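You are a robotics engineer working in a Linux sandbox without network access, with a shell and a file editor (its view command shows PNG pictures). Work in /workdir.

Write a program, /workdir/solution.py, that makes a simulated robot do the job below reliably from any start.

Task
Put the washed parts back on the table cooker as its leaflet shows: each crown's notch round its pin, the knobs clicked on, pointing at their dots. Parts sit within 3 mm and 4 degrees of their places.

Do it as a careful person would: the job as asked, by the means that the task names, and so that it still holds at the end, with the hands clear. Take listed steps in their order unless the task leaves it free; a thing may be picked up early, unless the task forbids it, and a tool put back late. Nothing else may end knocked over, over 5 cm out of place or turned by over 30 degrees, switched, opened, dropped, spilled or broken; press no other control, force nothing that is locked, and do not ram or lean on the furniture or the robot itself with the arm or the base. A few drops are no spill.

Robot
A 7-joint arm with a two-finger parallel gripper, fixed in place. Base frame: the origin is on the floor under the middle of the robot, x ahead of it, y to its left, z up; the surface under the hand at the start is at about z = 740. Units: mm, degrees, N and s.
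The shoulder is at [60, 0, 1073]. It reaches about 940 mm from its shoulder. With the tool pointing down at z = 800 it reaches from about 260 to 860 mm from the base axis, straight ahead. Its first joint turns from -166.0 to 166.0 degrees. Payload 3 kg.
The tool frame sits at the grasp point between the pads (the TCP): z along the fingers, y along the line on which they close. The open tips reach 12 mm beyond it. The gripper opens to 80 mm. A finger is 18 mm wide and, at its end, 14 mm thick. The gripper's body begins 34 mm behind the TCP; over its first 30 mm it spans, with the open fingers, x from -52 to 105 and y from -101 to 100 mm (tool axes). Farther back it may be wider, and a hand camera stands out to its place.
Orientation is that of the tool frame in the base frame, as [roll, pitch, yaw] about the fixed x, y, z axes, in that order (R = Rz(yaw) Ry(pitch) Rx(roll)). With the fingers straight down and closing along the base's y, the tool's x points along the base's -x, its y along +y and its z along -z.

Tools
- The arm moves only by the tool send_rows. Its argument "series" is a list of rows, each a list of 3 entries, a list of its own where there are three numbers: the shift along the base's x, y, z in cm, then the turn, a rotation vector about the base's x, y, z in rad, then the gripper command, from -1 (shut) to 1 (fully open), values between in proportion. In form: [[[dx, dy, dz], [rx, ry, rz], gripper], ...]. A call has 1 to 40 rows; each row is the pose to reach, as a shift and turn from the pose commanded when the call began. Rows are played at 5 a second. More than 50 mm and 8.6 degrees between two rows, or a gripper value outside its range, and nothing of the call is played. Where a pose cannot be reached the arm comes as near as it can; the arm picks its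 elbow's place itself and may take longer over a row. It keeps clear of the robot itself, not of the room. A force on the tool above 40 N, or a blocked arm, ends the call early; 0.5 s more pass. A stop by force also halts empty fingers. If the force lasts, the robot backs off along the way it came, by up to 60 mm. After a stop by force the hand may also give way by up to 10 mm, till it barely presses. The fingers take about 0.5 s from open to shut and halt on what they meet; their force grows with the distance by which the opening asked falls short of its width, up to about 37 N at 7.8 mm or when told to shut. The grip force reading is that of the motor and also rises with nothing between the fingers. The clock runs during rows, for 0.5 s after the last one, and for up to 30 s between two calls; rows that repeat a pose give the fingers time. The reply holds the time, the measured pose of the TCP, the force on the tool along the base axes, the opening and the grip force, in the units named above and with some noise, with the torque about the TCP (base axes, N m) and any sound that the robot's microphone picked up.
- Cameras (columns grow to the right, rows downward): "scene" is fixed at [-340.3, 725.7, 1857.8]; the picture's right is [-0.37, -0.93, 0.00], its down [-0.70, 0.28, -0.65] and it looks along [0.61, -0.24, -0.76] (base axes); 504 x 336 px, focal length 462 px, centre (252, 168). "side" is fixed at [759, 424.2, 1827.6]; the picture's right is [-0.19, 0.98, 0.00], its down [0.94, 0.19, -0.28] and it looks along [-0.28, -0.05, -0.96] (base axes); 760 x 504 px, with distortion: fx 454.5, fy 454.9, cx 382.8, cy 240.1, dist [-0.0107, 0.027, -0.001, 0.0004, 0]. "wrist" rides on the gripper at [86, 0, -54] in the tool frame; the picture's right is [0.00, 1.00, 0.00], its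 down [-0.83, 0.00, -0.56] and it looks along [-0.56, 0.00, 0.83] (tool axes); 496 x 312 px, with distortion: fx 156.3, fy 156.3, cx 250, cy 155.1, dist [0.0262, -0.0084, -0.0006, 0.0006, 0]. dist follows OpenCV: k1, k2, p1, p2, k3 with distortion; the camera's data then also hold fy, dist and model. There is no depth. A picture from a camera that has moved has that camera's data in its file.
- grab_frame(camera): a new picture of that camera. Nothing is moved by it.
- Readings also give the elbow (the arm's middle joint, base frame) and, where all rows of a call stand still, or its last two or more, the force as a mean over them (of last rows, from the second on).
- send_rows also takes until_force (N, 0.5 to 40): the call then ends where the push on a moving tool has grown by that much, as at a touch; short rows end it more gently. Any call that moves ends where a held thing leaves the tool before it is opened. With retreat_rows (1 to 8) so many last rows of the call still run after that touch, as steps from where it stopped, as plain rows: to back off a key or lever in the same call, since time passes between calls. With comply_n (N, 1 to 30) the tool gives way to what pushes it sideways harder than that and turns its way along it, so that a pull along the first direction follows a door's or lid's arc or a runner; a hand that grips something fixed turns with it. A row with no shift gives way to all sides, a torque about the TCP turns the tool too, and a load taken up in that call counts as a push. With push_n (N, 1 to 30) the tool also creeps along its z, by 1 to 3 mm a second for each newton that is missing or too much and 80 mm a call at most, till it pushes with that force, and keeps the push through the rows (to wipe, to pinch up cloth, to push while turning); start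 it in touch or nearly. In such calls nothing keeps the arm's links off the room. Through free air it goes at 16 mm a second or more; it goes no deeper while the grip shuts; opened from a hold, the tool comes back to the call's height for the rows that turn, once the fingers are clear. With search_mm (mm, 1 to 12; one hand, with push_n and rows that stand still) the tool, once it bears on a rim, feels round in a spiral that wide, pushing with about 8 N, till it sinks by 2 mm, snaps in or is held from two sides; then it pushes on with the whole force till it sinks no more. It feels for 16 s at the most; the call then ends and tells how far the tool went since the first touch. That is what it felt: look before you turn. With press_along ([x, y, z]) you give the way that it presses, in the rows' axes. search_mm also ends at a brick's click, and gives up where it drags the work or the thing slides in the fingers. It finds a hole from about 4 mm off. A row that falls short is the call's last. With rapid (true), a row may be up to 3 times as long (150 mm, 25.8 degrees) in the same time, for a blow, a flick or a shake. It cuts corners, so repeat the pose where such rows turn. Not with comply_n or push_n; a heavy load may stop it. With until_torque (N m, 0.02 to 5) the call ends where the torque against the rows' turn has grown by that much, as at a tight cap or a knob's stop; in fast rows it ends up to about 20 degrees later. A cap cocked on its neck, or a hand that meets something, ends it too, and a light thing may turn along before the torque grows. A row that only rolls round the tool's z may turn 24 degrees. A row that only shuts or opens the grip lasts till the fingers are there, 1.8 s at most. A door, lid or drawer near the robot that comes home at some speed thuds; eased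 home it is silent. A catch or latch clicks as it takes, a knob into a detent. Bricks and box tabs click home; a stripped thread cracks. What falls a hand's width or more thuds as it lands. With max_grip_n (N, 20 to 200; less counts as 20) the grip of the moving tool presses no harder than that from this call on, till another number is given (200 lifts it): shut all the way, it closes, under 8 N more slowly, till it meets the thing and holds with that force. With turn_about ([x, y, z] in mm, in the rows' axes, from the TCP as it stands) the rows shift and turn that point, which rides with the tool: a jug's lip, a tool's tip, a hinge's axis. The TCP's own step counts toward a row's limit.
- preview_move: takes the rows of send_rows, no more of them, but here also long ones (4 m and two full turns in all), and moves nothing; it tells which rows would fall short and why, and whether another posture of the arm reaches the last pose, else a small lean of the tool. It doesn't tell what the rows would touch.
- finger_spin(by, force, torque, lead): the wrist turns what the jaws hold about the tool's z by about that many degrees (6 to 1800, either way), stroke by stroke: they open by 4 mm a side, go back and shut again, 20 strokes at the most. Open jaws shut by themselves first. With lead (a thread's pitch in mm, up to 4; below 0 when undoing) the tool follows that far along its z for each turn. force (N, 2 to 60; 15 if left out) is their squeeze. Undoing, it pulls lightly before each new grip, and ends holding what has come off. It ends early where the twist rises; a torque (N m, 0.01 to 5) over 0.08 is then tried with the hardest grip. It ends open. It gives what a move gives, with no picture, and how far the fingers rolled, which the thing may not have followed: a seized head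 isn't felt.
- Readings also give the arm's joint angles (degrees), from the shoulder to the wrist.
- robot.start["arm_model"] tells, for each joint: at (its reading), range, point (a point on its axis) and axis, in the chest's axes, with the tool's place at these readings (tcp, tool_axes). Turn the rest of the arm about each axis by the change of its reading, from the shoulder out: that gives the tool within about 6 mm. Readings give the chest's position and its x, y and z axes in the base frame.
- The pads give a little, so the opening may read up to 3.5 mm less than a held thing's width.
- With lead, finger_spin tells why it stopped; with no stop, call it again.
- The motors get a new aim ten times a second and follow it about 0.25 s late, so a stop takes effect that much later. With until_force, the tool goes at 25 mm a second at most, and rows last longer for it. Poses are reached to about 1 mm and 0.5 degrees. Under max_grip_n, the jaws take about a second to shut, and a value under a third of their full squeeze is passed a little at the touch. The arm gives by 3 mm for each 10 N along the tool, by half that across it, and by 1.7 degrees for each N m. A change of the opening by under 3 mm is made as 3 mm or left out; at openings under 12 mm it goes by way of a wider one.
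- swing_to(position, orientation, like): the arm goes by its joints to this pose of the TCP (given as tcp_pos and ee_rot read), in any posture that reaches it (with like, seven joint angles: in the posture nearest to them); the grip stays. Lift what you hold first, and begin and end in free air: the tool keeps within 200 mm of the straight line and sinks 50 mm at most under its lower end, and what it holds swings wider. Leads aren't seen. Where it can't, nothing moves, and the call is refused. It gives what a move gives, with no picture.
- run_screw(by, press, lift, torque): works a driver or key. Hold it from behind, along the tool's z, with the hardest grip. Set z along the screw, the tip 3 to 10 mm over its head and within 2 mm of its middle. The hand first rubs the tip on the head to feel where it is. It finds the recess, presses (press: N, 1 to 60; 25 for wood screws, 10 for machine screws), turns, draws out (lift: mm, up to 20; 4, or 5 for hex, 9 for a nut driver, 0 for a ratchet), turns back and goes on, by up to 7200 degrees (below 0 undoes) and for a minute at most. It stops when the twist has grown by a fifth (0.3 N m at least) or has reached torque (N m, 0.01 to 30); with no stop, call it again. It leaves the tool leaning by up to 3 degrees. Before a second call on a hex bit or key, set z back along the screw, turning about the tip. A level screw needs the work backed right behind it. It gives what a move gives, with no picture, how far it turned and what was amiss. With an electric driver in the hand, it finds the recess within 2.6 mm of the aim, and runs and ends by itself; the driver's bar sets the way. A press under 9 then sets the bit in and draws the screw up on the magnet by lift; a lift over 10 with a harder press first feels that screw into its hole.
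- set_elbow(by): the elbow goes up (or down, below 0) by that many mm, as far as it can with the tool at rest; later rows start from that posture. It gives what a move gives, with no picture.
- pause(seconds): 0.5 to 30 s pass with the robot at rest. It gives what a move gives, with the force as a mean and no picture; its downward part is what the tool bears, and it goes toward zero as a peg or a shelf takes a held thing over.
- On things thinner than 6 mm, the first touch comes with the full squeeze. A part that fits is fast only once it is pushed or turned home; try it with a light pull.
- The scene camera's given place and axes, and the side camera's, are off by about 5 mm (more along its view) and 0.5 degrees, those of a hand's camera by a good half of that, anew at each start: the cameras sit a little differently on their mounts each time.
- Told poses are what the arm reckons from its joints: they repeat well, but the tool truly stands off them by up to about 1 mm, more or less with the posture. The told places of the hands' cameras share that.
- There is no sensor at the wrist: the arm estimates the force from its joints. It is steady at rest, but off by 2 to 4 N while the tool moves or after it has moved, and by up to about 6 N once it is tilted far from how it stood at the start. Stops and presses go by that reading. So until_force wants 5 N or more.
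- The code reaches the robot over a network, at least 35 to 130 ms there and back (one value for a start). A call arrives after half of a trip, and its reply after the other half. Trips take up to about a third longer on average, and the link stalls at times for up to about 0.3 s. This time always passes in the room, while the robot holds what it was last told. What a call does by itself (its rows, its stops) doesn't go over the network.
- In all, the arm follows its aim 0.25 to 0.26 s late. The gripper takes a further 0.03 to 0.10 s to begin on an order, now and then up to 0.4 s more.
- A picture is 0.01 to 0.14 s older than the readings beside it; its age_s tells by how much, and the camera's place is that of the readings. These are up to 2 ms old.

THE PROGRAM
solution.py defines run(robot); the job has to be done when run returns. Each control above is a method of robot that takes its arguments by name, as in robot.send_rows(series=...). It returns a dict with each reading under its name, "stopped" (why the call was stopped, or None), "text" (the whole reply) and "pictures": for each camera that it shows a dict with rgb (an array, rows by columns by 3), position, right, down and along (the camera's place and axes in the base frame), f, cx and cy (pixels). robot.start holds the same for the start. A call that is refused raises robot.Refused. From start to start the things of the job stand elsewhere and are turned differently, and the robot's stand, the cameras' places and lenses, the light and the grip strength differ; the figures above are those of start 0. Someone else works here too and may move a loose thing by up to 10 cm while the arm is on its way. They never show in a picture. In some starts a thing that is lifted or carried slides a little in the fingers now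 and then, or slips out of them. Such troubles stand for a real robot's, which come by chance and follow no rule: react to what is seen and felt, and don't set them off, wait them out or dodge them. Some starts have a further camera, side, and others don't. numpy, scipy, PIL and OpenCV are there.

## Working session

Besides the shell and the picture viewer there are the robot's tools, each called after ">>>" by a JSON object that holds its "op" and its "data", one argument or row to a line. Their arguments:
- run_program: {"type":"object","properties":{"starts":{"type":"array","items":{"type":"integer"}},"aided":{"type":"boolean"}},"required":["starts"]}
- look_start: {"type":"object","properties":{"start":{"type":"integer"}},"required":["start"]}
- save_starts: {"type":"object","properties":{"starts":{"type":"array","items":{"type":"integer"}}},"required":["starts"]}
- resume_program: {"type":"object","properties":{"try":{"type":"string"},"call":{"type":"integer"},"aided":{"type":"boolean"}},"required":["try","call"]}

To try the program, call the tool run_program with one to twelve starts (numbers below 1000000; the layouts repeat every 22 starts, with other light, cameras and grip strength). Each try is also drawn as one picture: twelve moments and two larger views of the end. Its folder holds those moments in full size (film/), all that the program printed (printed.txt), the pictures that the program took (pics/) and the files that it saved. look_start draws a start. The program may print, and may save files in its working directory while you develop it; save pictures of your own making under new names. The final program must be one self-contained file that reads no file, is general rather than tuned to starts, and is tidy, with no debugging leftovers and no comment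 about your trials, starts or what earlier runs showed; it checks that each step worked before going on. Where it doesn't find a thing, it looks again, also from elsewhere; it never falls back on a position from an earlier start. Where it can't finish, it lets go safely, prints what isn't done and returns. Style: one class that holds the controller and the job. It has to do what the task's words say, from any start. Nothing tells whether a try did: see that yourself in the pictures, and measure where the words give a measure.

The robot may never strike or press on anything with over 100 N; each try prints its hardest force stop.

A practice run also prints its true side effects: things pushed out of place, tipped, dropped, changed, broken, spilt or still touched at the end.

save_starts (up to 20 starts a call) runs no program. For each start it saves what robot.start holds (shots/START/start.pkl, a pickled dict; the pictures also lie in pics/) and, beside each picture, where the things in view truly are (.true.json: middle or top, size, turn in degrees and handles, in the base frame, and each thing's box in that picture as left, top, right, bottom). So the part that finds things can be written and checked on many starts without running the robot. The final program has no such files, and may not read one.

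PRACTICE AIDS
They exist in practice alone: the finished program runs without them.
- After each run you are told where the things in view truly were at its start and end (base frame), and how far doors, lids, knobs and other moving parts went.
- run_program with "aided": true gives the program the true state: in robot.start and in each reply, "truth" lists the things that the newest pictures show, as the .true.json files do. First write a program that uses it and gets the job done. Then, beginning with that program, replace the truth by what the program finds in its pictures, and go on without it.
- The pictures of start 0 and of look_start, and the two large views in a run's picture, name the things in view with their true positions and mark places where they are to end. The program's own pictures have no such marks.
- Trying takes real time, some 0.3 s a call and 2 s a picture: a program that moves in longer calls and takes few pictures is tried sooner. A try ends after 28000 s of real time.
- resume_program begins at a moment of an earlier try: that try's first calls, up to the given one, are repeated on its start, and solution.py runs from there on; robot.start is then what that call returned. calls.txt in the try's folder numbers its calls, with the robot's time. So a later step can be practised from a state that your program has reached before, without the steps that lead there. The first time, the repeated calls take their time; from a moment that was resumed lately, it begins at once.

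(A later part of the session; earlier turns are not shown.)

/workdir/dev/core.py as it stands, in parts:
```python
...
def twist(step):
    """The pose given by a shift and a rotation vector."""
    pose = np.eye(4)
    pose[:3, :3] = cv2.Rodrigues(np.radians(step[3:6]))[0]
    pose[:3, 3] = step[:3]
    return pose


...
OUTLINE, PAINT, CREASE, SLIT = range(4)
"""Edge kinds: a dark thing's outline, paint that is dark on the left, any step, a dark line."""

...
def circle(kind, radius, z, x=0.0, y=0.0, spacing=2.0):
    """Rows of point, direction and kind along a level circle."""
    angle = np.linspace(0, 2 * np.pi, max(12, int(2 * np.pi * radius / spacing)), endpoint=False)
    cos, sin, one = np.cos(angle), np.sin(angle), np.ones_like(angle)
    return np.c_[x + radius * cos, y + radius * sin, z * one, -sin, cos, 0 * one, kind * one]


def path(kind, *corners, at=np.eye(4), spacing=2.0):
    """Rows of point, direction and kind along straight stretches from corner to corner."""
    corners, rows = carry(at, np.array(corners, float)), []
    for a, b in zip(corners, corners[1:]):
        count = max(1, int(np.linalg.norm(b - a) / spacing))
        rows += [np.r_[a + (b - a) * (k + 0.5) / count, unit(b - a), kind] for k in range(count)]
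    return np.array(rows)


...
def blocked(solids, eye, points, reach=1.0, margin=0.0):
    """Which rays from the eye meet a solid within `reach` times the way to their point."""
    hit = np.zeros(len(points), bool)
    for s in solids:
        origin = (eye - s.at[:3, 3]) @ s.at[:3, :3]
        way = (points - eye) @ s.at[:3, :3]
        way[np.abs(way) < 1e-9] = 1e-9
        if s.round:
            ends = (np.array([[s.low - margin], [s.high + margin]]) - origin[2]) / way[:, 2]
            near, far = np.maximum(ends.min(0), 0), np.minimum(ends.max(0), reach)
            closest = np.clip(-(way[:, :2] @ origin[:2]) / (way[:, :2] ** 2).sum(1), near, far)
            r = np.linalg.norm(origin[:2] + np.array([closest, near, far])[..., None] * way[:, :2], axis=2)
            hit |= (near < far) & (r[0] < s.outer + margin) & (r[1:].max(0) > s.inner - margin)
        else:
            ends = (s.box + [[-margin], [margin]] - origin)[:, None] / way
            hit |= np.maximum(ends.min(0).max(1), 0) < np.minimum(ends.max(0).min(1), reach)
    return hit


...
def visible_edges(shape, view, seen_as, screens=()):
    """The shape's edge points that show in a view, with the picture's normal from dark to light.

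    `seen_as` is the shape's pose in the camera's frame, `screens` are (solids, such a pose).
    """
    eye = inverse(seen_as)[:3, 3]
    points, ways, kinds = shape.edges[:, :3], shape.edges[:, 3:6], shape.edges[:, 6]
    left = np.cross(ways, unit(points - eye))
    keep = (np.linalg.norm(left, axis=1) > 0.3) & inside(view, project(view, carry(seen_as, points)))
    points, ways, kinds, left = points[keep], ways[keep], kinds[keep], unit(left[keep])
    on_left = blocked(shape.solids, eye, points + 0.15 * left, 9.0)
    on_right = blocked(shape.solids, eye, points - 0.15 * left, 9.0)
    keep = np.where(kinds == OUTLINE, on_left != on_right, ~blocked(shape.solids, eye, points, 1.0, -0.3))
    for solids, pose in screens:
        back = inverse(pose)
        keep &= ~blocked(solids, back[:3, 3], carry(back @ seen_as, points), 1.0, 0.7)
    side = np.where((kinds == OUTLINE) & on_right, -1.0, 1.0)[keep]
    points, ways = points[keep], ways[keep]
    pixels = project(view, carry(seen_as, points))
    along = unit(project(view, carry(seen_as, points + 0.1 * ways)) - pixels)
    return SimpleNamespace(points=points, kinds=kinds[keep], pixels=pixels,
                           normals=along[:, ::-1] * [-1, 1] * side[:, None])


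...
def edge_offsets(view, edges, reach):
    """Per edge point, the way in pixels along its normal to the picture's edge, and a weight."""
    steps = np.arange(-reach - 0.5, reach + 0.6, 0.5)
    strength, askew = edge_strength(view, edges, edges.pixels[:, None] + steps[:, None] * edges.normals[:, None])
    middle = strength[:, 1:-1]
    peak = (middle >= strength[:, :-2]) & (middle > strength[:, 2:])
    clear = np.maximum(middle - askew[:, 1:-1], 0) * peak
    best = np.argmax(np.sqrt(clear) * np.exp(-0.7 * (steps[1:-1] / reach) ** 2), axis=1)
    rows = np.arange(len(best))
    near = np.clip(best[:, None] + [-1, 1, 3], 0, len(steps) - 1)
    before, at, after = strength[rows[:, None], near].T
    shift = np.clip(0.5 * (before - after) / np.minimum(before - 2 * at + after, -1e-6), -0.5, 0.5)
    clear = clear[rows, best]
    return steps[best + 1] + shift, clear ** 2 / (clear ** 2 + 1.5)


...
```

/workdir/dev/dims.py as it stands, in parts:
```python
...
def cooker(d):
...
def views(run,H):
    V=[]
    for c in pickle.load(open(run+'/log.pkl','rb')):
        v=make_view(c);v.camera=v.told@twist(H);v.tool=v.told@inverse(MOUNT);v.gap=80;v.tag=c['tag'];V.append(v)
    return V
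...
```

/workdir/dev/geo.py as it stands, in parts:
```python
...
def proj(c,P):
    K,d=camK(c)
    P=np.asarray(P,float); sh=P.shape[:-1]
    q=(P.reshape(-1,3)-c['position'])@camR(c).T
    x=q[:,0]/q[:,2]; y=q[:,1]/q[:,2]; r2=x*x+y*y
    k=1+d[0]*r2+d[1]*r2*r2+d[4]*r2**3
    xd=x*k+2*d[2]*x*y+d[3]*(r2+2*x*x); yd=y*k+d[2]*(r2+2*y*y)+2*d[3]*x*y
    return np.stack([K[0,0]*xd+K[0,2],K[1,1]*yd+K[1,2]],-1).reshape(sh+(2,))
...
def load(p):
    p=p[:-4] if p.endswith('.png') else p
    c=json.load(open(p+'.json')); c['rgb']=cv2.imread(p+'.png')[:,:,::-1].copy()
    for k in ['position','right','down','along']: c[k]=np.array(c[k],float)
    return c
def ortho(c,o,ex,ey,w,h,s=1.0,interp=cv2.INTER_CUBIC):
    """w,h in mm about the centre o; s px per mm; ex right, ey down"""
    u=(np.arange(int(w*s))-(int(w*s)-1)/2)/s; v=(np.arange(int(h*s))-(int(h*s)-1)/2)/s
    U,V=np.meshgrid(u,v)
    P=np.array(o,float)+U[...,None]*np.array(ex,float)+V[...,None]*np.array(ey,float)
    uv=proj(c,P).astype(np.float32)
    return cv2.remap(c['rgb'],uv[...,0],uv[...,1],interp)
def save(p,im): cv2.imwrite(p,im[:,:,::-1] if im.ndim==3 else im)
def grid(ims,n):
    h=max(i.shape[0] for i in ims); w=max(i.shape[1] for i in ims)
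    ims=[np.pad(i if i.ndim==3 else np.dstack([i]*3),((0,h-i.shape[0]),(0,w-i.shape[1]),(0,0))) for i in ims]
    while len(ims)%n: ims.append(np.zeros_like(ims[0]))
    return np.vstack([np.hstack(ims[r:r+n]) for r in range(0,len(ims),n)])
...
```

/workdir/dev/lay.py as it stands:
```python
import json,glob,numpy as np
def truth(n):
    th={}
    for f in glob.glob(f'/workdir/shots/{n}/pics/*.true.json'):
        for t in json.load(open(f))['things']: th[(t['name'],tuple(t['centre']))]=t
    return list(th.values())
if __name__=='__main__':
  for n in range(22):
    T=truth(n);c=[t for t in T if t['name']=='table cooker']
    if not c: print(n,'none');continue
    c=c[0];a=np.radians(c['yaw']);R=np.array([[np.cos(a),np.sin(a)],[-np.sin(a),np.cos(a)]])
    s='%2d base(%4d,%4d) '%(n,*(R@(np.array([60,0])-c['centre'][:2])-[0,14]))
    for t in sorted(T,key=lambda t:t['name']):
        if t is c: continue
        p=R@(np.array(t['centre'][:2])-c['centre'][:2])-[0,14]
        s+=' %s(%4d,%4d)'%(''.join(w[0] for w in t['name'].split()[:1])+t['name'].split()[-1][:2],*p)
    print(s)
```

```bash
cd /workdir; cat > dev/hand.py <<'E'
import sys;sys.path.insert(0,'dev')
from geo import *
L=pickle.load(open('runs/008_start3/log.pkl','rb'));ims=[]
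for c in L:
    if c['tag'] in('-45','-135'): continue
    R=Rot.from_euler('xyz',c['rot'],degrees=True).as_matrix();p=np.array(c['tcp'])
    ex=R[:,0] if c['tag']=='0' else R[:,1]
    s=3;im=ortho(c,p-60*R[:,2],ex,R[:,2],280,200,s).copy()
    for v in range(-140,141,20):
        cv2.line(im,(int((v+140)*s),0),(int((v+140)*s),600),(255,0,0) if v==0 else(0,160,0),1);cv2.putText(im,str(v),(int((v+140)*s)+2,12),0,.4,(255,255,0),1)
    for v in range(-160,41,20):
        cv2.line(im,(0,int((v+160)*s)),(840,int((v+160)*s)),(255,0,0) if v==0 else(0,160,0),1);cv2.putText(im,str(v),(2,int((v+160)*s)-2),0,.4,(255,255,0),1)
    ims.append(im)
    print(R.T@(c['position']-p))
ims.append(grid([cv2.resize(c['rgb'],(420,280)) for c in L if c['tag'] in('0','-45','-135','-90')],2))
save('v/a.png',grid(ims,2))
E
python3 dev/hand.py
```

```text
[ -1.68 479.71 -40.6 ]
[-479.92    0.54  -40.22]
[-479.92    1.19  -40.22]
```

View /workdir/v/a.png

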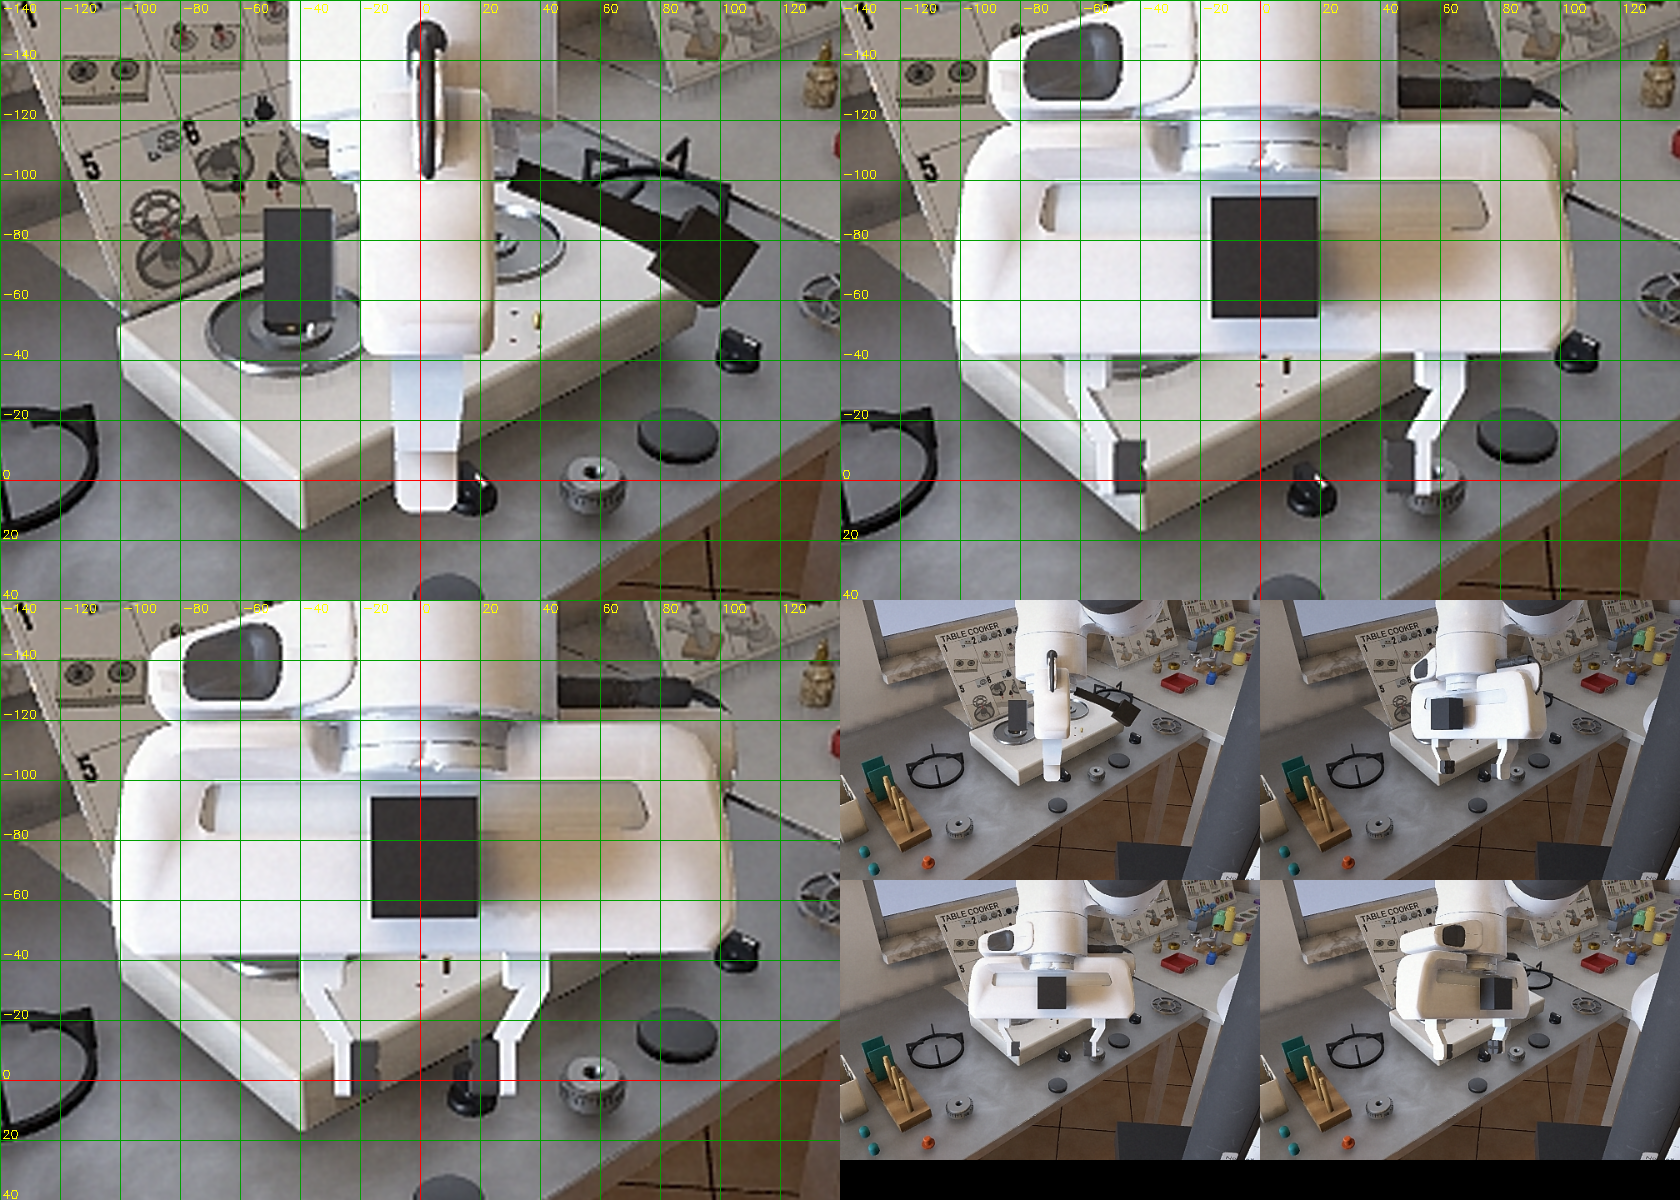

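```bash
mkdir -p /workdir/src; cd /workdir; cat > src/a_core.py <<'E'
"""Puts the washed parts back on the table cooker, in the order of its leaflet.

Things are found by their round edges and measured by laying models of their edges on the hand
camera's pictures. Poses are 4 x 4 matrices in the base frame, in mm and degrees.
"""
from functools import lru_cache
from types import SimpleNamespace

import cv2
import numpy as np
from scipy.ndimage import maximum_filter, shift
from scipy.signal import fftconvolve
from scipy.spatial.transform import Rotation

# ---------------------------------------------------------------- poses

inverse = np.linalg.inv


def frame(x=0.0, y=0.0, z=0.0, yaw=0.0, pitch=0.0, roll=0.0):
    pose = np.eye(4)
    pose[:3, :3] = Rotation.from_euler("xyz", [roll, pitch, yaw], degrees=True).as_matrix()
    pose[:3, 3] = x, y, z
    return pose


def twist(step):
    """The pose given by a shift and a rotation vector."""
    pose = np.eye(4)
    pose[:3, :3] = cv2.Rodrigues(np.radians(step[3:6]))[0]
    pose[:3, 3] = step[:3]
    return pose


def untwist(pose):
    return np.r_[pose[:3, 3], Rotation.from_matrix(pose[:3, :3]).as_rotvec(degrees=True)]


def carry(pose, points):
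    return points @ pose[:3, :3].T + pose[:3, 3]


def raised(pose, by):
    return frame(z=by) @ pose


def at_height(pose, z):
    return raised(pose, z - pose[2, 3])


def apart(a, b):
    return np.linalg.norm(a[:3, 3] - b[:3, 3])


def unit(vectors):
    return vectors / (np.linalg.norm(vectors, axis=-1, keepdims=True) + 1e-9)


def wrap(angle, period=360.0):
    return (angle + period / 2) % period - period / 2


def yaw_of(pose):
    return np.degrees(np.arctan2(pose[1, 0] - pose[0, 1], pose[0, 0] + pose[1, 1]))


def tilt_of(pose):
    return np.degrees(np.arccos(np.clip(pose[2, 2], -1, 1)))


# ---------------------------------------------------------------- solids and their edges

OUTLINE, PAINT, CREASE, SLIT = range(4)
"""Edge kinds: a dark thing's outline, paint that is dark on the left, any step, a dark line."""


def tube(inner, outer, low, high, x=0.0, y=0.0):
    return SimpleNamespace(round=True, at=frame(x, y), inner=inner, outer=outer, low=low, high=high)


def block(xs, ys, zs, yaw=0.0):
    return SimpleNamespace(round=False, at=frame(yaw=yaw), box=np.array([xs, ys, zs], float).T)


def circle(kind, radius, z, x=0.0, y=0.0, spacing=2.0):
    """Rows of point, direction and kind along a level circle."""
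    angle = np.linspace(0, 2 * np.pi, max(12, int(2 * np.pi * radius / spacing)), endpoint=False)
    cos, sin, one = np.cos(angle), np.sin(angle), np.ones_like(angle)
    return np.c_[x + radius * cos, y + radius * sin, z * one, -sin, cos, 0 * one, kind * one]


def path(kind, *corners, at=np.eye(4), spacing=2.0):
    """Rows of point, direction and kind along straight stretches from corner to corner."""
    corners, rows = carry(at, np.array(corners, float)), []
    for a, b in zip(corners, corners[1:]):
        count = max(1, int(np.linalg.norm(b - a) / spacing))
        rows += [np.r_[a + (b - a) * (k + 0.5) / count, unit(b - a), kind] for k in range(count)]
    return np.array(rows)


def outlines(solids, spacing=2.0):
    edges = []
    for s in solids:
        if s.round:
            edges += [circle(OUTLINE, r, z, *s.at[:2, 3], spacing)
                      for r in (s.inner, s.outer) if r for z in (s.low, s.high)]
            continue
        (x0, y0, z0), (x1, y1, z1) = s.box
        lap = [(x0, y0), (x1, y0), (x1, y1), (x0, y1), (x0, y0)]
        edges += [path(OUTLINE, *[(*c, z) for c in lap], at=s.at, spacing=spacing) for z in (z0, z1)]
        edges += [path(OUTLINE, (*c, z0), (*c, z1), at=s.at, spacing=spacing) for c in lap[1:]]
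    return edges


def blocked(solids, eye, points, reach=1.0, margin=0.0):
    """Which rays from the eye meet a solid within `reach` times the way to their point."""
    hit = np.zeros(len(points), bool)
    for s in solids:
        origin = (eye - s.at[:3, 3]) @ s.at[:3, :3]
        way = (points - eye) @ s.at[:3, :3]
        way[np.abs(way) < 1e-9] = 1e-9
        if s.round:
            ends = (np.array([[s.low - margin], [s.high + margin]]) - origin[2]) / way[:, 2]
            near, far = np.maximum(ends.min(0), 0), np.minimum(ends.max(0), reach)
            closest = np.clip(-(way[:, :2] @ origin[:2]) / (way[:, :2] ** 2).sum(1), near, far)
            r = np.linalg.norm(origin[:2] + np.array([closest, near, far])[..., None] * way[:, :2], axis=2)
            hit |= (near < far) & (r[0] < s.outer + margin) & (r[1:].max(0) > s.inner - margin)
        else:
            ends = (s.box + [[-margin], [margin]] - origin)[:, None] / way
            hit |= np.maximum(ends.min(0).max(1), 0) < np.minimum(ends.max(0).min(1), reach)
    return hit


def distance(solids, points):
    """The least distance from the points to the solids; below zero where one is inside."""
    least = np.inf
    for s in solids if len(points) else ():
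        p = (points - s.at[:3, 3]) @ s.at[:3, :3]
        if s.round:
            r = np.hypot(p[:, 0], p[:, 1])
            beyond = np.c_[np.maximum(r - s.outer, (s.inner or -np.inf) - r),
                           np.maximum(p[:, 2] - s.high, s.low - p[:, 2])]
        else:
            beyond = np.maximum(p - s.box[1], s.box[0] - p)
        least = min(least, (np.linalg.norm(np.maximum(beyond, 0), axis=1) + np.minimum(beyond.max(1), 0)).min())
    return least


def clearance(shape, pose, things, enough=25.0):
    """How far a shape at a pose stays from the things, each a shape and its pose."""
    least = enough
    for other, other_pose in things:
        between = inverse(other_pose) @ pose
        for a, b, carrier in ((shape, other, between), (other, shape, inverse(between))):
            points = carry(carrier, a.wire)
            near = np.all((points > b.bounds[0] - enough) & (points < b.bounds[1] + enough), axis=1)
            least = min(least, distance(b.solids, points[near]))
    return least


# ---------------------------------------------------------------- pictures


def make_view(picture):
    """A picture with its lens, its camera's pose and its brightness gradient."""
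    rgb = np.asarray(picture["rgb"], np.float32)
    grey = cv2.GaussianBlur(rgb.mean(2), (0, 0), 0.6)
    level = cv2.GaussianBlur(grey, (0, 0), 8) + 30
    slope = np.dstack([cv2.Scharr(grey, cv2.CV_32F, *d) / (32 * level) for d in ((1, 0), (0, 1))])
    camera = np.eye(4)
    camera[:3, :3] = Rotation.from_matrix(np.array([picture[k] for k in ("right", "down", "along")]).T).as_matrix()
    camera[:3, 3] = picture["position"]
    return SimpleNamespace(
        rgb=rgb, grey=grey, slope=slope, camera=camera, screens=[],
        grain=max(0.012, 2.5 * np.percentile(np.linalg.norm(slope, axis=2), 30)),
        focal=np.array([picture["f"], picture.get("fy", picture["f"])]),
        centre=np.array([picture["cx"], picture["cy"]]), dist=picture.get("dist", np.zeros(5)))


def project(view, pose, points):
    """The pixels of points given in the frame `pose`; what is behind the camera lands far outside."""
    points = carry(inverse(view.camera) @ pose, points)
    flat = np.clip(points[..., :2] / np.maximum(points[..., 2:], 1e-3), -2.5, 2.5)
    x, y = flat[..., 0], flat[..., 1]
    k1, k2, p1, p2, k3 = view.dist
    r2 = np.minimum(x * x + y * y, 4.0)
    bulge = 1 + r2 * (k1 + r2 * (k2 + r2 * k3))
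    bent = np.stack([x * bulge + 2 * p1 * x * y + p2 * (r2 + 2 * x * x),
                     y * bulge + 2 * p2 * x * y + p1 * (r2 + 2 * y * y)], -1)
    return bent * view.focal + view.centre


def inside(view, pixels, border=3):
    return np.all((pixels > border) & (pixels < np.array(view.grey.shape[::-1]) - 1 - border), -1)


def sample(image, pixels):
    return cv2.remap(image, pixels.astype(np.float32), None, cv2.INTER_LINEAR)


def visible_edges(shape, pose, view, screens):
    """The shape's edge points that show in a view, with the picture's normal from dark to light."""
    eye = (inverse(pose) @ view.camera)[:3, 3]
    points, ways, kinds = shape.edges[:, :3], shape.edges[:, 3:6], shape.edges[:, 6]
    left = np.cross(ways, unit(points - eye))
    keep = (np.linalg.norm(left, axis=1) > 0.3) & inside(view, project(view, pose, points))
    points, ways, kinds, left = points[keep], ways[keep], kinds[keep], unit(left[keep])
    on_left = blocked(shape.solids, eye, points + 0.15 * left, 9.0)
    on_right = blocked(shape.solids, eye, points - 0.15 * left, 9.0)
    keep = np.where(kinds == OUTLINE, on_left != on_right, ~blocked(shape.solids, eye, points, 1.0, -0.3))
    for screen, screen_pose in view.screens + screens:
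        back = inverse(screen_pose)
        keep &= ~blocked(screen.solids, (back @ view.camera)[:3, 3], carry(back @ pose, points), 1.0, 0.7)
    side = np.where((kinds == OUTLINE) & on_right, -1.0, 1.0)[keep]
    points, ways = points[keep], ways[keep]
    pixels = project(view, pose, points)
    along = unit(project(view, pose, points + 0.1 * ways) - pixels)
    return SimpleNamespace(points=points, kinds=kinds[keep], pixels=pixels,
                           normals=along[:, ::-1] * [-1, 1] * side[:, None])


def edge_strength(view, edges, pixels):
    """The slope across and along each edge point at each of its candidate pixels, in grains."""
    if not len(pixels):
        return np.zeros((2, *pixels.shape[:2]))
    normals, kinds = edges.normals[:, None], edges.kinds[:, None]
    slope = sample(view.slope, pixels)
    across = slope[..., 0] * normals[..., 0] + slope[..., 1] * normals[..., 1]
    along = slope[..., 0] * normals[..., 1] - slope[..., 1] * normals[..., 0]
    strength = np.where(kinds == CREASE, np.abs(across), across)
    slits = edges.kinds == SLIT
    if slits.any():
        n = normals[slits]
        rise, fall = ((sample(view.slope, pixels[slits] + s * n) * s * n).sum(-1) for s in (1, -1))
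        strength[slits] = (rise + fall) / 2 - np.abs(rise - fall) / 4
    return strength / view.grain, np.abs(along) / view.grain


def belief(strength):
    """From 0 to 1: how surely a slope of so many grains is an edge."""
    return np.maximum(strength, 0) ** 2 / (strength ** 2 + 1.5)


def edge_offsets(view, edges, reach):
    """Per edge point, the way in pixels along its normal to the picture's edge, and a weight."""
    steps = np.arange(-reach - 0.5, reach + 0.6, 0.5)
    strength, askew = edge_strength(view, edges, edges.pixels[:, None] + steps[:, None] * edges.normals[:, None])
    middle = strength[:, 1:-1]
    peak = (middle >= strength[:, :-2]) & (middle > strength[:, 2:])
    clear = np.maximum(middle - askew[:, 1:-1], 0) * peak
    best = np.argmax(np.sqrt(clear) * np.exp(-0.7 * (steps[1:-1] / reach) ** 2), axis=1)
    rows = np.arange(len(best))
    before, at, after = strength[rows[:, None], np.clip(best[:, None] + [-1, 1, 3], 0, len(steps) - 1)].T
    between = np.clip(0.5 * (before - after) / np.minimum(before - 2 * at + after, -1e-6), -0.5, 0.5)
    return steps[best + 1] + between, belief(clear[rows, best])


def align(shape, views, screens, poses_for, spread, reaches=(5, 3.5, 2.5, 1.5, 1.5)):
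    """Finds the unknowns that lay a shape's edges on those in the views.

    `poses_for(unknowns)` gives the shape's pose for each view, and `spread` tells how far each
    unknown may be from zero. Returns the unknowns and each edge point's agreement from 0 to 1.
    """
    spread = np.maximum(spread, 1e-3)
    x = np.zeros(len(spread))

    def misses(unknowns):
        return np.concatenate([((project(view, pose, e.points) - e.pixels) * e.normals).sum(1) - offsets
                               for view, pose, e, (offsets, _) in zip(views, poses_for(unknowns), seen, found)])

    for reach in reaches:
        seen = [visible_edges(shape, pose, view, screens) for view, pose in zip(views, poses_for(x))]
        found = [edge_offsets(view, edges, reach) for view, edges in zip(views, seen)]
        trust = np.concatenate([weights for _, weights in found])
        miss = misses(x)
        rate = np.array([(misses(x + 0.01 * d) - miss) / 0.01 for d in np.eye(len(x))]).T
        step = np.zeros(len(x))
        for width in reach * np.array([0.8, 0.6, 0.45, 0.3, 0.3]):
            weighted = rate.T * trust / (1 + ((miss + rate @ step) / width) ** 2) ** 2
            step = -np.linalg.solve(weighted @ rate + np.diag(spread ** -2), weighted @ miss + x / spread ** 2)
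        x = x + step
    return x, trust * np.exp(-((miss + rate @ step) / 0.9) ** 2)


def circle_votes(view, area, span, cell, circles):
    """Over a level area: how well circles (radius, height, which side is dark) show round each spot."""
    xs, ys = (np.arange(-half, half + cell, cell) for half in span)
    votes = np.zeros((len(ys), len(xs)))
    for radius, z, dark in circles:
        pixels = project(view, area, np.dstack([*np.meshgrid(xs, ys), np.full(votes.shape, z)]))
        slope = sample(view.slope, pixels)
        way = np.arctan2(*((slope * np.gradient(pixels, axis=axis)).sum(-1) for axis in (0, 1)))
        sure = belief(np.linalg.norm(slope, axis=2) / view.grain) * inside(view, pixels)
        steps = cell * np.arange(-int(radius / cell) - 1, int(radius / cell) + 2)
        spoke = steps + 1j * steps[:, None]
        rim = np.maximum(1 - np.abs(np.abs(spoke) - radius) / cell, 0)
        for turns, share in ((1, -0.5 * dark), (2, 0.5 if dark else 1.0)):
            if share:
                pattern = rim * np.exp(-1j * turns * np.angle(spoke)) / rim.sum()
                votes += share * fftconvolve(sure * np.exp(1j * turns * way), pattern, "same").real
    return votes / len(circles)


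def peaks(votes, span, cell, count):
    """The strongest spots of a map of votes, each as its row and column and its x and y."""
    rows, columns = np.nonzero(votes == maximum_filter(votes, int(30 / cell) | 1))
    best = np.argsort(-votes[rows, columns])[:count]
    return [((r, c), c * cell - span[0], r * cell - span[1]) for r, c in zip(rows[best], columns[best])]
E
cat > src/b_shapes.py <<'E'


# ---------------------------------------------------------------- the cooker, its parts and the hand
# A part's origin is the middle of its underside. The cooker's is on its top, midway between the
# burners, with y towards the back. A part in its place is not turned against the cooker.

DOWN = np.diag([-1.0, 1.0, -1.0, 1.0])
CAMERA_MOUNT = np.array([[0, -0.8269, -0.5624, 86.4], [1, 0, 0, 0], [0, -0.5624, 0.8269, -54.6], [0, 0, 0, 1]])


class Shape(SimpleNamespace):
    __eq__, __hash__ = object.__eq__, object.__hash__


def shape_of(solids, edges=(), **facts):
    wire = np.vstack(outlines(solids, 4))[:, :3]
    return Shape(solids=solids, edges=np.vstack(edges or [np.zeros((0, 7))]), wire=wire,
                 bounds=np.array([wire.min(0), wire.max(0)]), **facts)


def crown_shape(radius, top, ports, pitch):
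    solids = [tube(6.2, radius - 0.5, 6, 17.7), tube(7.9, top - 0.6, 17, 24.4), tube(6.2, radius - 10, 0, 6)]
    edges = [circle(PAINT, 5.9, 21.6, spacing=1.5), circle(CREASE, 7.6, 25, spacing=1.5),
             circle(CREASE, top, 23.6), circle(CREASE, radius, 6, spacing=4)]
    for k in range(ports):
        edges.append(path(SLIT, (radius, 0, 13), (radius, 0, 18), (radius - 3.2, 0, 19.3),
                          at=frame(yaw=90 + (k - (ports - 1) / 2) * pitch), spacing=1.5))
    return shape_of(solids, edges, kind="crown", radius=radius, period=360,
                    circles=[(5.9, 21.6, 1), (top, 23.6, 0), (radius, 6, 0)])


def cap_shape(radius):
    solids = [tube(0, radius, 0, 7.8), tube(0, radius - 1.9, 5, 10)]
    return shape_of(solids, outlines(solids), kind="cap", radius=radius, period=0,
                    circles=[(radius, 0, 1), (radius, 7.8, 1)])


def support_shape():
    solids = [tube(65.1, 71.9, 0, 8.2)]
    for yaw in range(45, 360, 90):
        solids += [block((29.5, 73.5), (-2.6, 2.6), (35.5, 43.4), yaw), block((66, 73.5), (-2.6, 2.6), (5, 36), yaw)]
    return shape_of(solids, outlines(solids, 3), kind="support", radius=73, period=90,
                    circles=[(71.9, 0, 1), (71.9, 8.2, 1), (65.1, 0, -1), (65.1, 8.2, -1)])


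def ring_shape():
    solids = [tube(23, 28.1, 0, 12), tube(45, 50, 6, 12)]
    edges = [circle(CREASE, r, z, spacing=2.5) for r in (23, 28.1, 45, 50) for z in ((12,) if r < 40 else (6, 12))]
    for yaw in range(0, 360, 60):
        solids.append(block((27, 46), (-1.75, 1.75), (6, 12), yaw))
        edges += [path(CREASE, (30, y, z), (43.5, y, z), at=frame(yaw=yaw)) for y in (-1.75, 1.75) for z in (6, 12)]
    return shape_of(solids, edges, kind="ring", radius=50, period=60,
                    circles=[(r, 12, 0) for r in (23, 28.1, 45, 50)])


def knob_shape():
    solids = [tube(0, 17.9, 0, 5.7), tube(0, 17, 3, 7.4), block((-5.55, 5.55), (-16.4, 16.4), (5, 23.3))]
    pointer = [(-1.55, 2.8, 24), (-1.55, 15.3, 24), (1.55, 15.3, 24), (1.55, 2.8, 24), (-1.55, 2.8, 24)]
    return shape_of(solids, outlines(solids, 1.5) + [path(PAINT, *pointer, spacing=0.8)],
                    kind="knob", radius=18, period=360, circles=[(17.9, 0, 1), (17.9, 5.7, 1)])


def cooker_shape():
    solids, edges, burners = [block((-200, 200), (-146, 90), (-62, 0))], [], {}
    for x, bore, seat in ((-100, 20.3, 32), (100, 13.4, 25)):
        solids += [tube(bore, seat, 0, 7, x), tube(60.7, 62.5, 0, 7, x)]
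        edges += [circle(PAINT, bore, 6.9, x), circle(CREASE, seat, 7.8, x), circle(CREASE, 60.7, 7, x, spacing=5)]
        burners[x] = [(bore, 6.9, 1), (62.5, 0, 1), (62.5, 7, 1)]
    for x in (-45, 45):
        solids.append(tube(0, 3, 0, 18, x, -118))
        edges += [circle(PAINT, 2.8, 0, x, -92, 0.8), circle(PAINT, 3, 0, x, -118, 1)]
        for dx, y, size in ((-26, -118.8, 1.0), (-17, -137.6, 0.7)):
            flame = size * np.array([(2.3, 0, 0), (0, 5, 0), (-2.3, 0, 0), (0, -3.2, 0), (2.3, 0, 0)])
            edges.append(path(PAINT, *flame, at=frame(x + dx, y), spacing=1.2))
    return shape_of(solids, edges, kind="cooker", height=62, burners=burners)


@lru_cache
def hand_shape(gap):
    """The hand in the tool's frame: palm, the box on its back, camera and stalk, wrist, fingers."""
    solids = [block((-23, 23), (-103, 103), (-108, -34)), block((-54, -23), (-17, 17), (-85, -44)),
              block((76, 112), (-16, 16), (-86, -58)), block((86, 104), (-16, 16), (-60, -50)),
              block((23, 76), (-10, 10), (-100, -68)), tube(0, 46, -200, -108)]
    for side in (1, -1):
        for half, across, along in ((9, (0, 14), (-6, 12)), (10, (5, 21), (-16, -6)), (11, (8, 27), (-35, -16))):
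            solids.append(block((-half, half), sorted(side * (gap / 2 + np.array(across))), along))
    return shape_of(solids)


COOKER, SUPPORT, KNOB = cooker_shape(), support_shape(), knob_shape()
STEPS = {
    "large crown": (crown_shape(30, 25.8, 27, 12.0), frame(-100, 0, 0.5)),
    "small crown": (crown_shape(22, 18.7, 25, 13.15), frame(100, 0, 0.5)),
    "large cap": (cap_shape(30), frame(-100, 0, 20)),
    "small cap": (cap_shape(23), frame(100, 0, 20)),
    "left pan support": (SUPPORT, frame(-100, 0, 0)),
    "right pan support": (SUPPORT, frame(100, 0, 0)),
    "coffee pot ring": (ring_shape(), frame(100, 0, 38)),
    "left knob": (KNOB, frame(-45, -118, 0)),
    "right knob": (KNOB, frame(45, -118, 0)),
}
"""The leaflet's order, with each part's shape and its place on the cooker."""


def cooker_guesses(view, area, span, cell):
    """Poses of the cooker that fit the two burners as one view shows them, with their votes."""
    burners = {x: circle_votes(view, area, span, cell, circles) for x, circles in COOKER.burners.items()}
    yaws = np.arange(0, 360, 2)
    ways = np.c_[np.sin(np.radians(yaws)), np.cos(np.radians(yaws))] / cell
    pairs = np.array([np.minimum(*(shift(votes, -x * way, order=0) for x, votes in burners.items())) for way in ways])
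    votes, turn = pairs.max(0), yaws[pairs.argmax(0)]
    return [(area @ frame(x, y, 0, turn[spot]), votes[spot]) for spot, x, y in peaks(votes, span, cell, 2)]
E
cat > dev/t1.py <<'E'
import sys,pickle,time;sys.path.insert(0,'dev')
exec(open('src/a_core.py').read()+open('src/b_shapes.py').read())
from lay import truth
np.set_printoptions(suppress=True,precision=2,linewidth=160)
for n in range(22):
    s=pickle.load(open(f'shots/{n}/start.pkl','rb'));c=[t for t in truth(n) if t['name']=='table cooker']
    out='%2d %s'%(n,(frame(*c[0]['centre'],c[0]['yaw'])@frame(0,14))[:2,3].round() if c else '  --  ');t=time.time()
    for k,p in s['pictures'].items():
        g=cooker_guesses(make_view(p),frame(300,0,802),(700,1000),4)
        out+=' | %s '%k+'%4d %4d %4d %.2f/%.2f'%(*g[0][0][:2,3],yaw_of(g[0][0]),g[0][1],g[1][1])
    print(out,'%.1f'%(time.time()-t))
E
python3 dev/t1.py
```

```text
 0 [587. 453.] | scene  564  452  -46 0.82/0.34 | wrist  584  452  -44 0.65/0.32 | side  584  460  -46 0.71/0.33 2.6
 1 [693. 417.] | scene  696  428  -44 0.71/0.35 | wrist  688  420  -46 0.80/0.55 | side  700  420  -44 0.82/0.29 2.3
 2   --   | scene  572  520  -46 0.69/0.29 | wrist  596  528  -44 0.60/0.38 | side  592  524  -46 0.69/0.31 2.4
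 3 [552. 417.] | scene  576  424  -41 0.47/0.47 | wrist  552  420  -46 0.68/0.48 | side  696  272  134 0.27/0.27 2.4
 4 [552. 417.] | scene  552  412  -46 0.76/0.30 | wrist  552  416  -46 0.60/0.47 | side  560  416  -44 0.74/0.33 2.3
 5   --   | scene  780 -148  -90 0.84/0.34 | wrist  756   52  114 0.40/0.40 | side  780 -144  -90 0.74/0.36 2.3
 6   --   | scene  588  452  -44 0.76/0.31 | wrist  844  520  124 0.29/0.28 | side  596  452  -44 0.68/0.29 2.3
 7   --   | scene  672  320  -44 0.70/0.32 | wrist  664  324  -41 0.53/0.39 | side  660  320  -46 0.81/0.35 2.2
 8 [622. 488.] | scene  624  488  -44 0.66/0.31 | wrist  612  484  -44 0.56/0.56 | side  616  488  -46 0.65/0.25 2.3
 9   --   | scene  608  420  -44 0.61/0.30 | wrist  620  420  -46 0.67/0.33 | side  624  428  -46 0.69/0.36 2.2
10   --   | scene  628  428  -46 0.60/0.30 | wrist  620  416  -46 0.65/0.37 | side  624  412  -46 0.79/0.32 2.3
11 [552. 417.] | scene  556  420  -44 0.66/0.32 | wrist  552  416  -44 0.75/0.48 | side  844  532   56 0.30/0.30 2.3
12 [587. 453.] | scene  592  456  -46 0.72/0.28 | wrist  588  456  -46 0.67/0.41 | side  584  440  -44 0.75/0.25 2.2
13   --   | scene  440  388  -44 0.60/0.32 | wrist  444  380  -44 0.74/0.42 | side  444  388  -46 0.79/0.37 2.1
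14 [552. 488.] | scene  540  488  -44 0.71/0.30 | wrist  552  488  -44 0.75/0.44 | side  556  484  -46 0.78/0.26 2.2
15   --   | scene  504  408  -44 0.61/0.27 | wrist  524  380  -46 0.61/0.36 | side  512  392  -44 0.81/0.31 2.3
16 [587. 523.] | scene  592  524  -46 0.62/0.27 | wrist  588  520  -46 0.60/0.30 | side  588  520  -44 0.77/0.36 2.3
17 [587. 453.] | scene  596  444  -44 0.76/0.27 | wrist  588  452  -44 0.65/0.34 | side  584  456  -46 0.74/0.34 2.5
18   --   | scene  664  312  -46 0.73/0.32 | wrist  660  312  -46 0.70/0.44 | side  660  308  -44 0.69/0.36 3.0
19 [785. -45.] | scene  792  -52  -90 0.61/0.32 | wrist  784  -44  -87 0.59/0.59 | side  792  -48  -90 0.83/0.36 2.9
20 [516. 453.] | scene  528  444  -46 0.68/0.31 | wrist  512  452  -46 0.60/0.47 | side  520  448  -44 0.60/0.29 2.8
21 [446. 382.] | scene  468  368  -46 0.70/0.32 | wrist  448  384  -46 0.62/0.36 | side  444  380  -44 0.88/0.36 3.1
```

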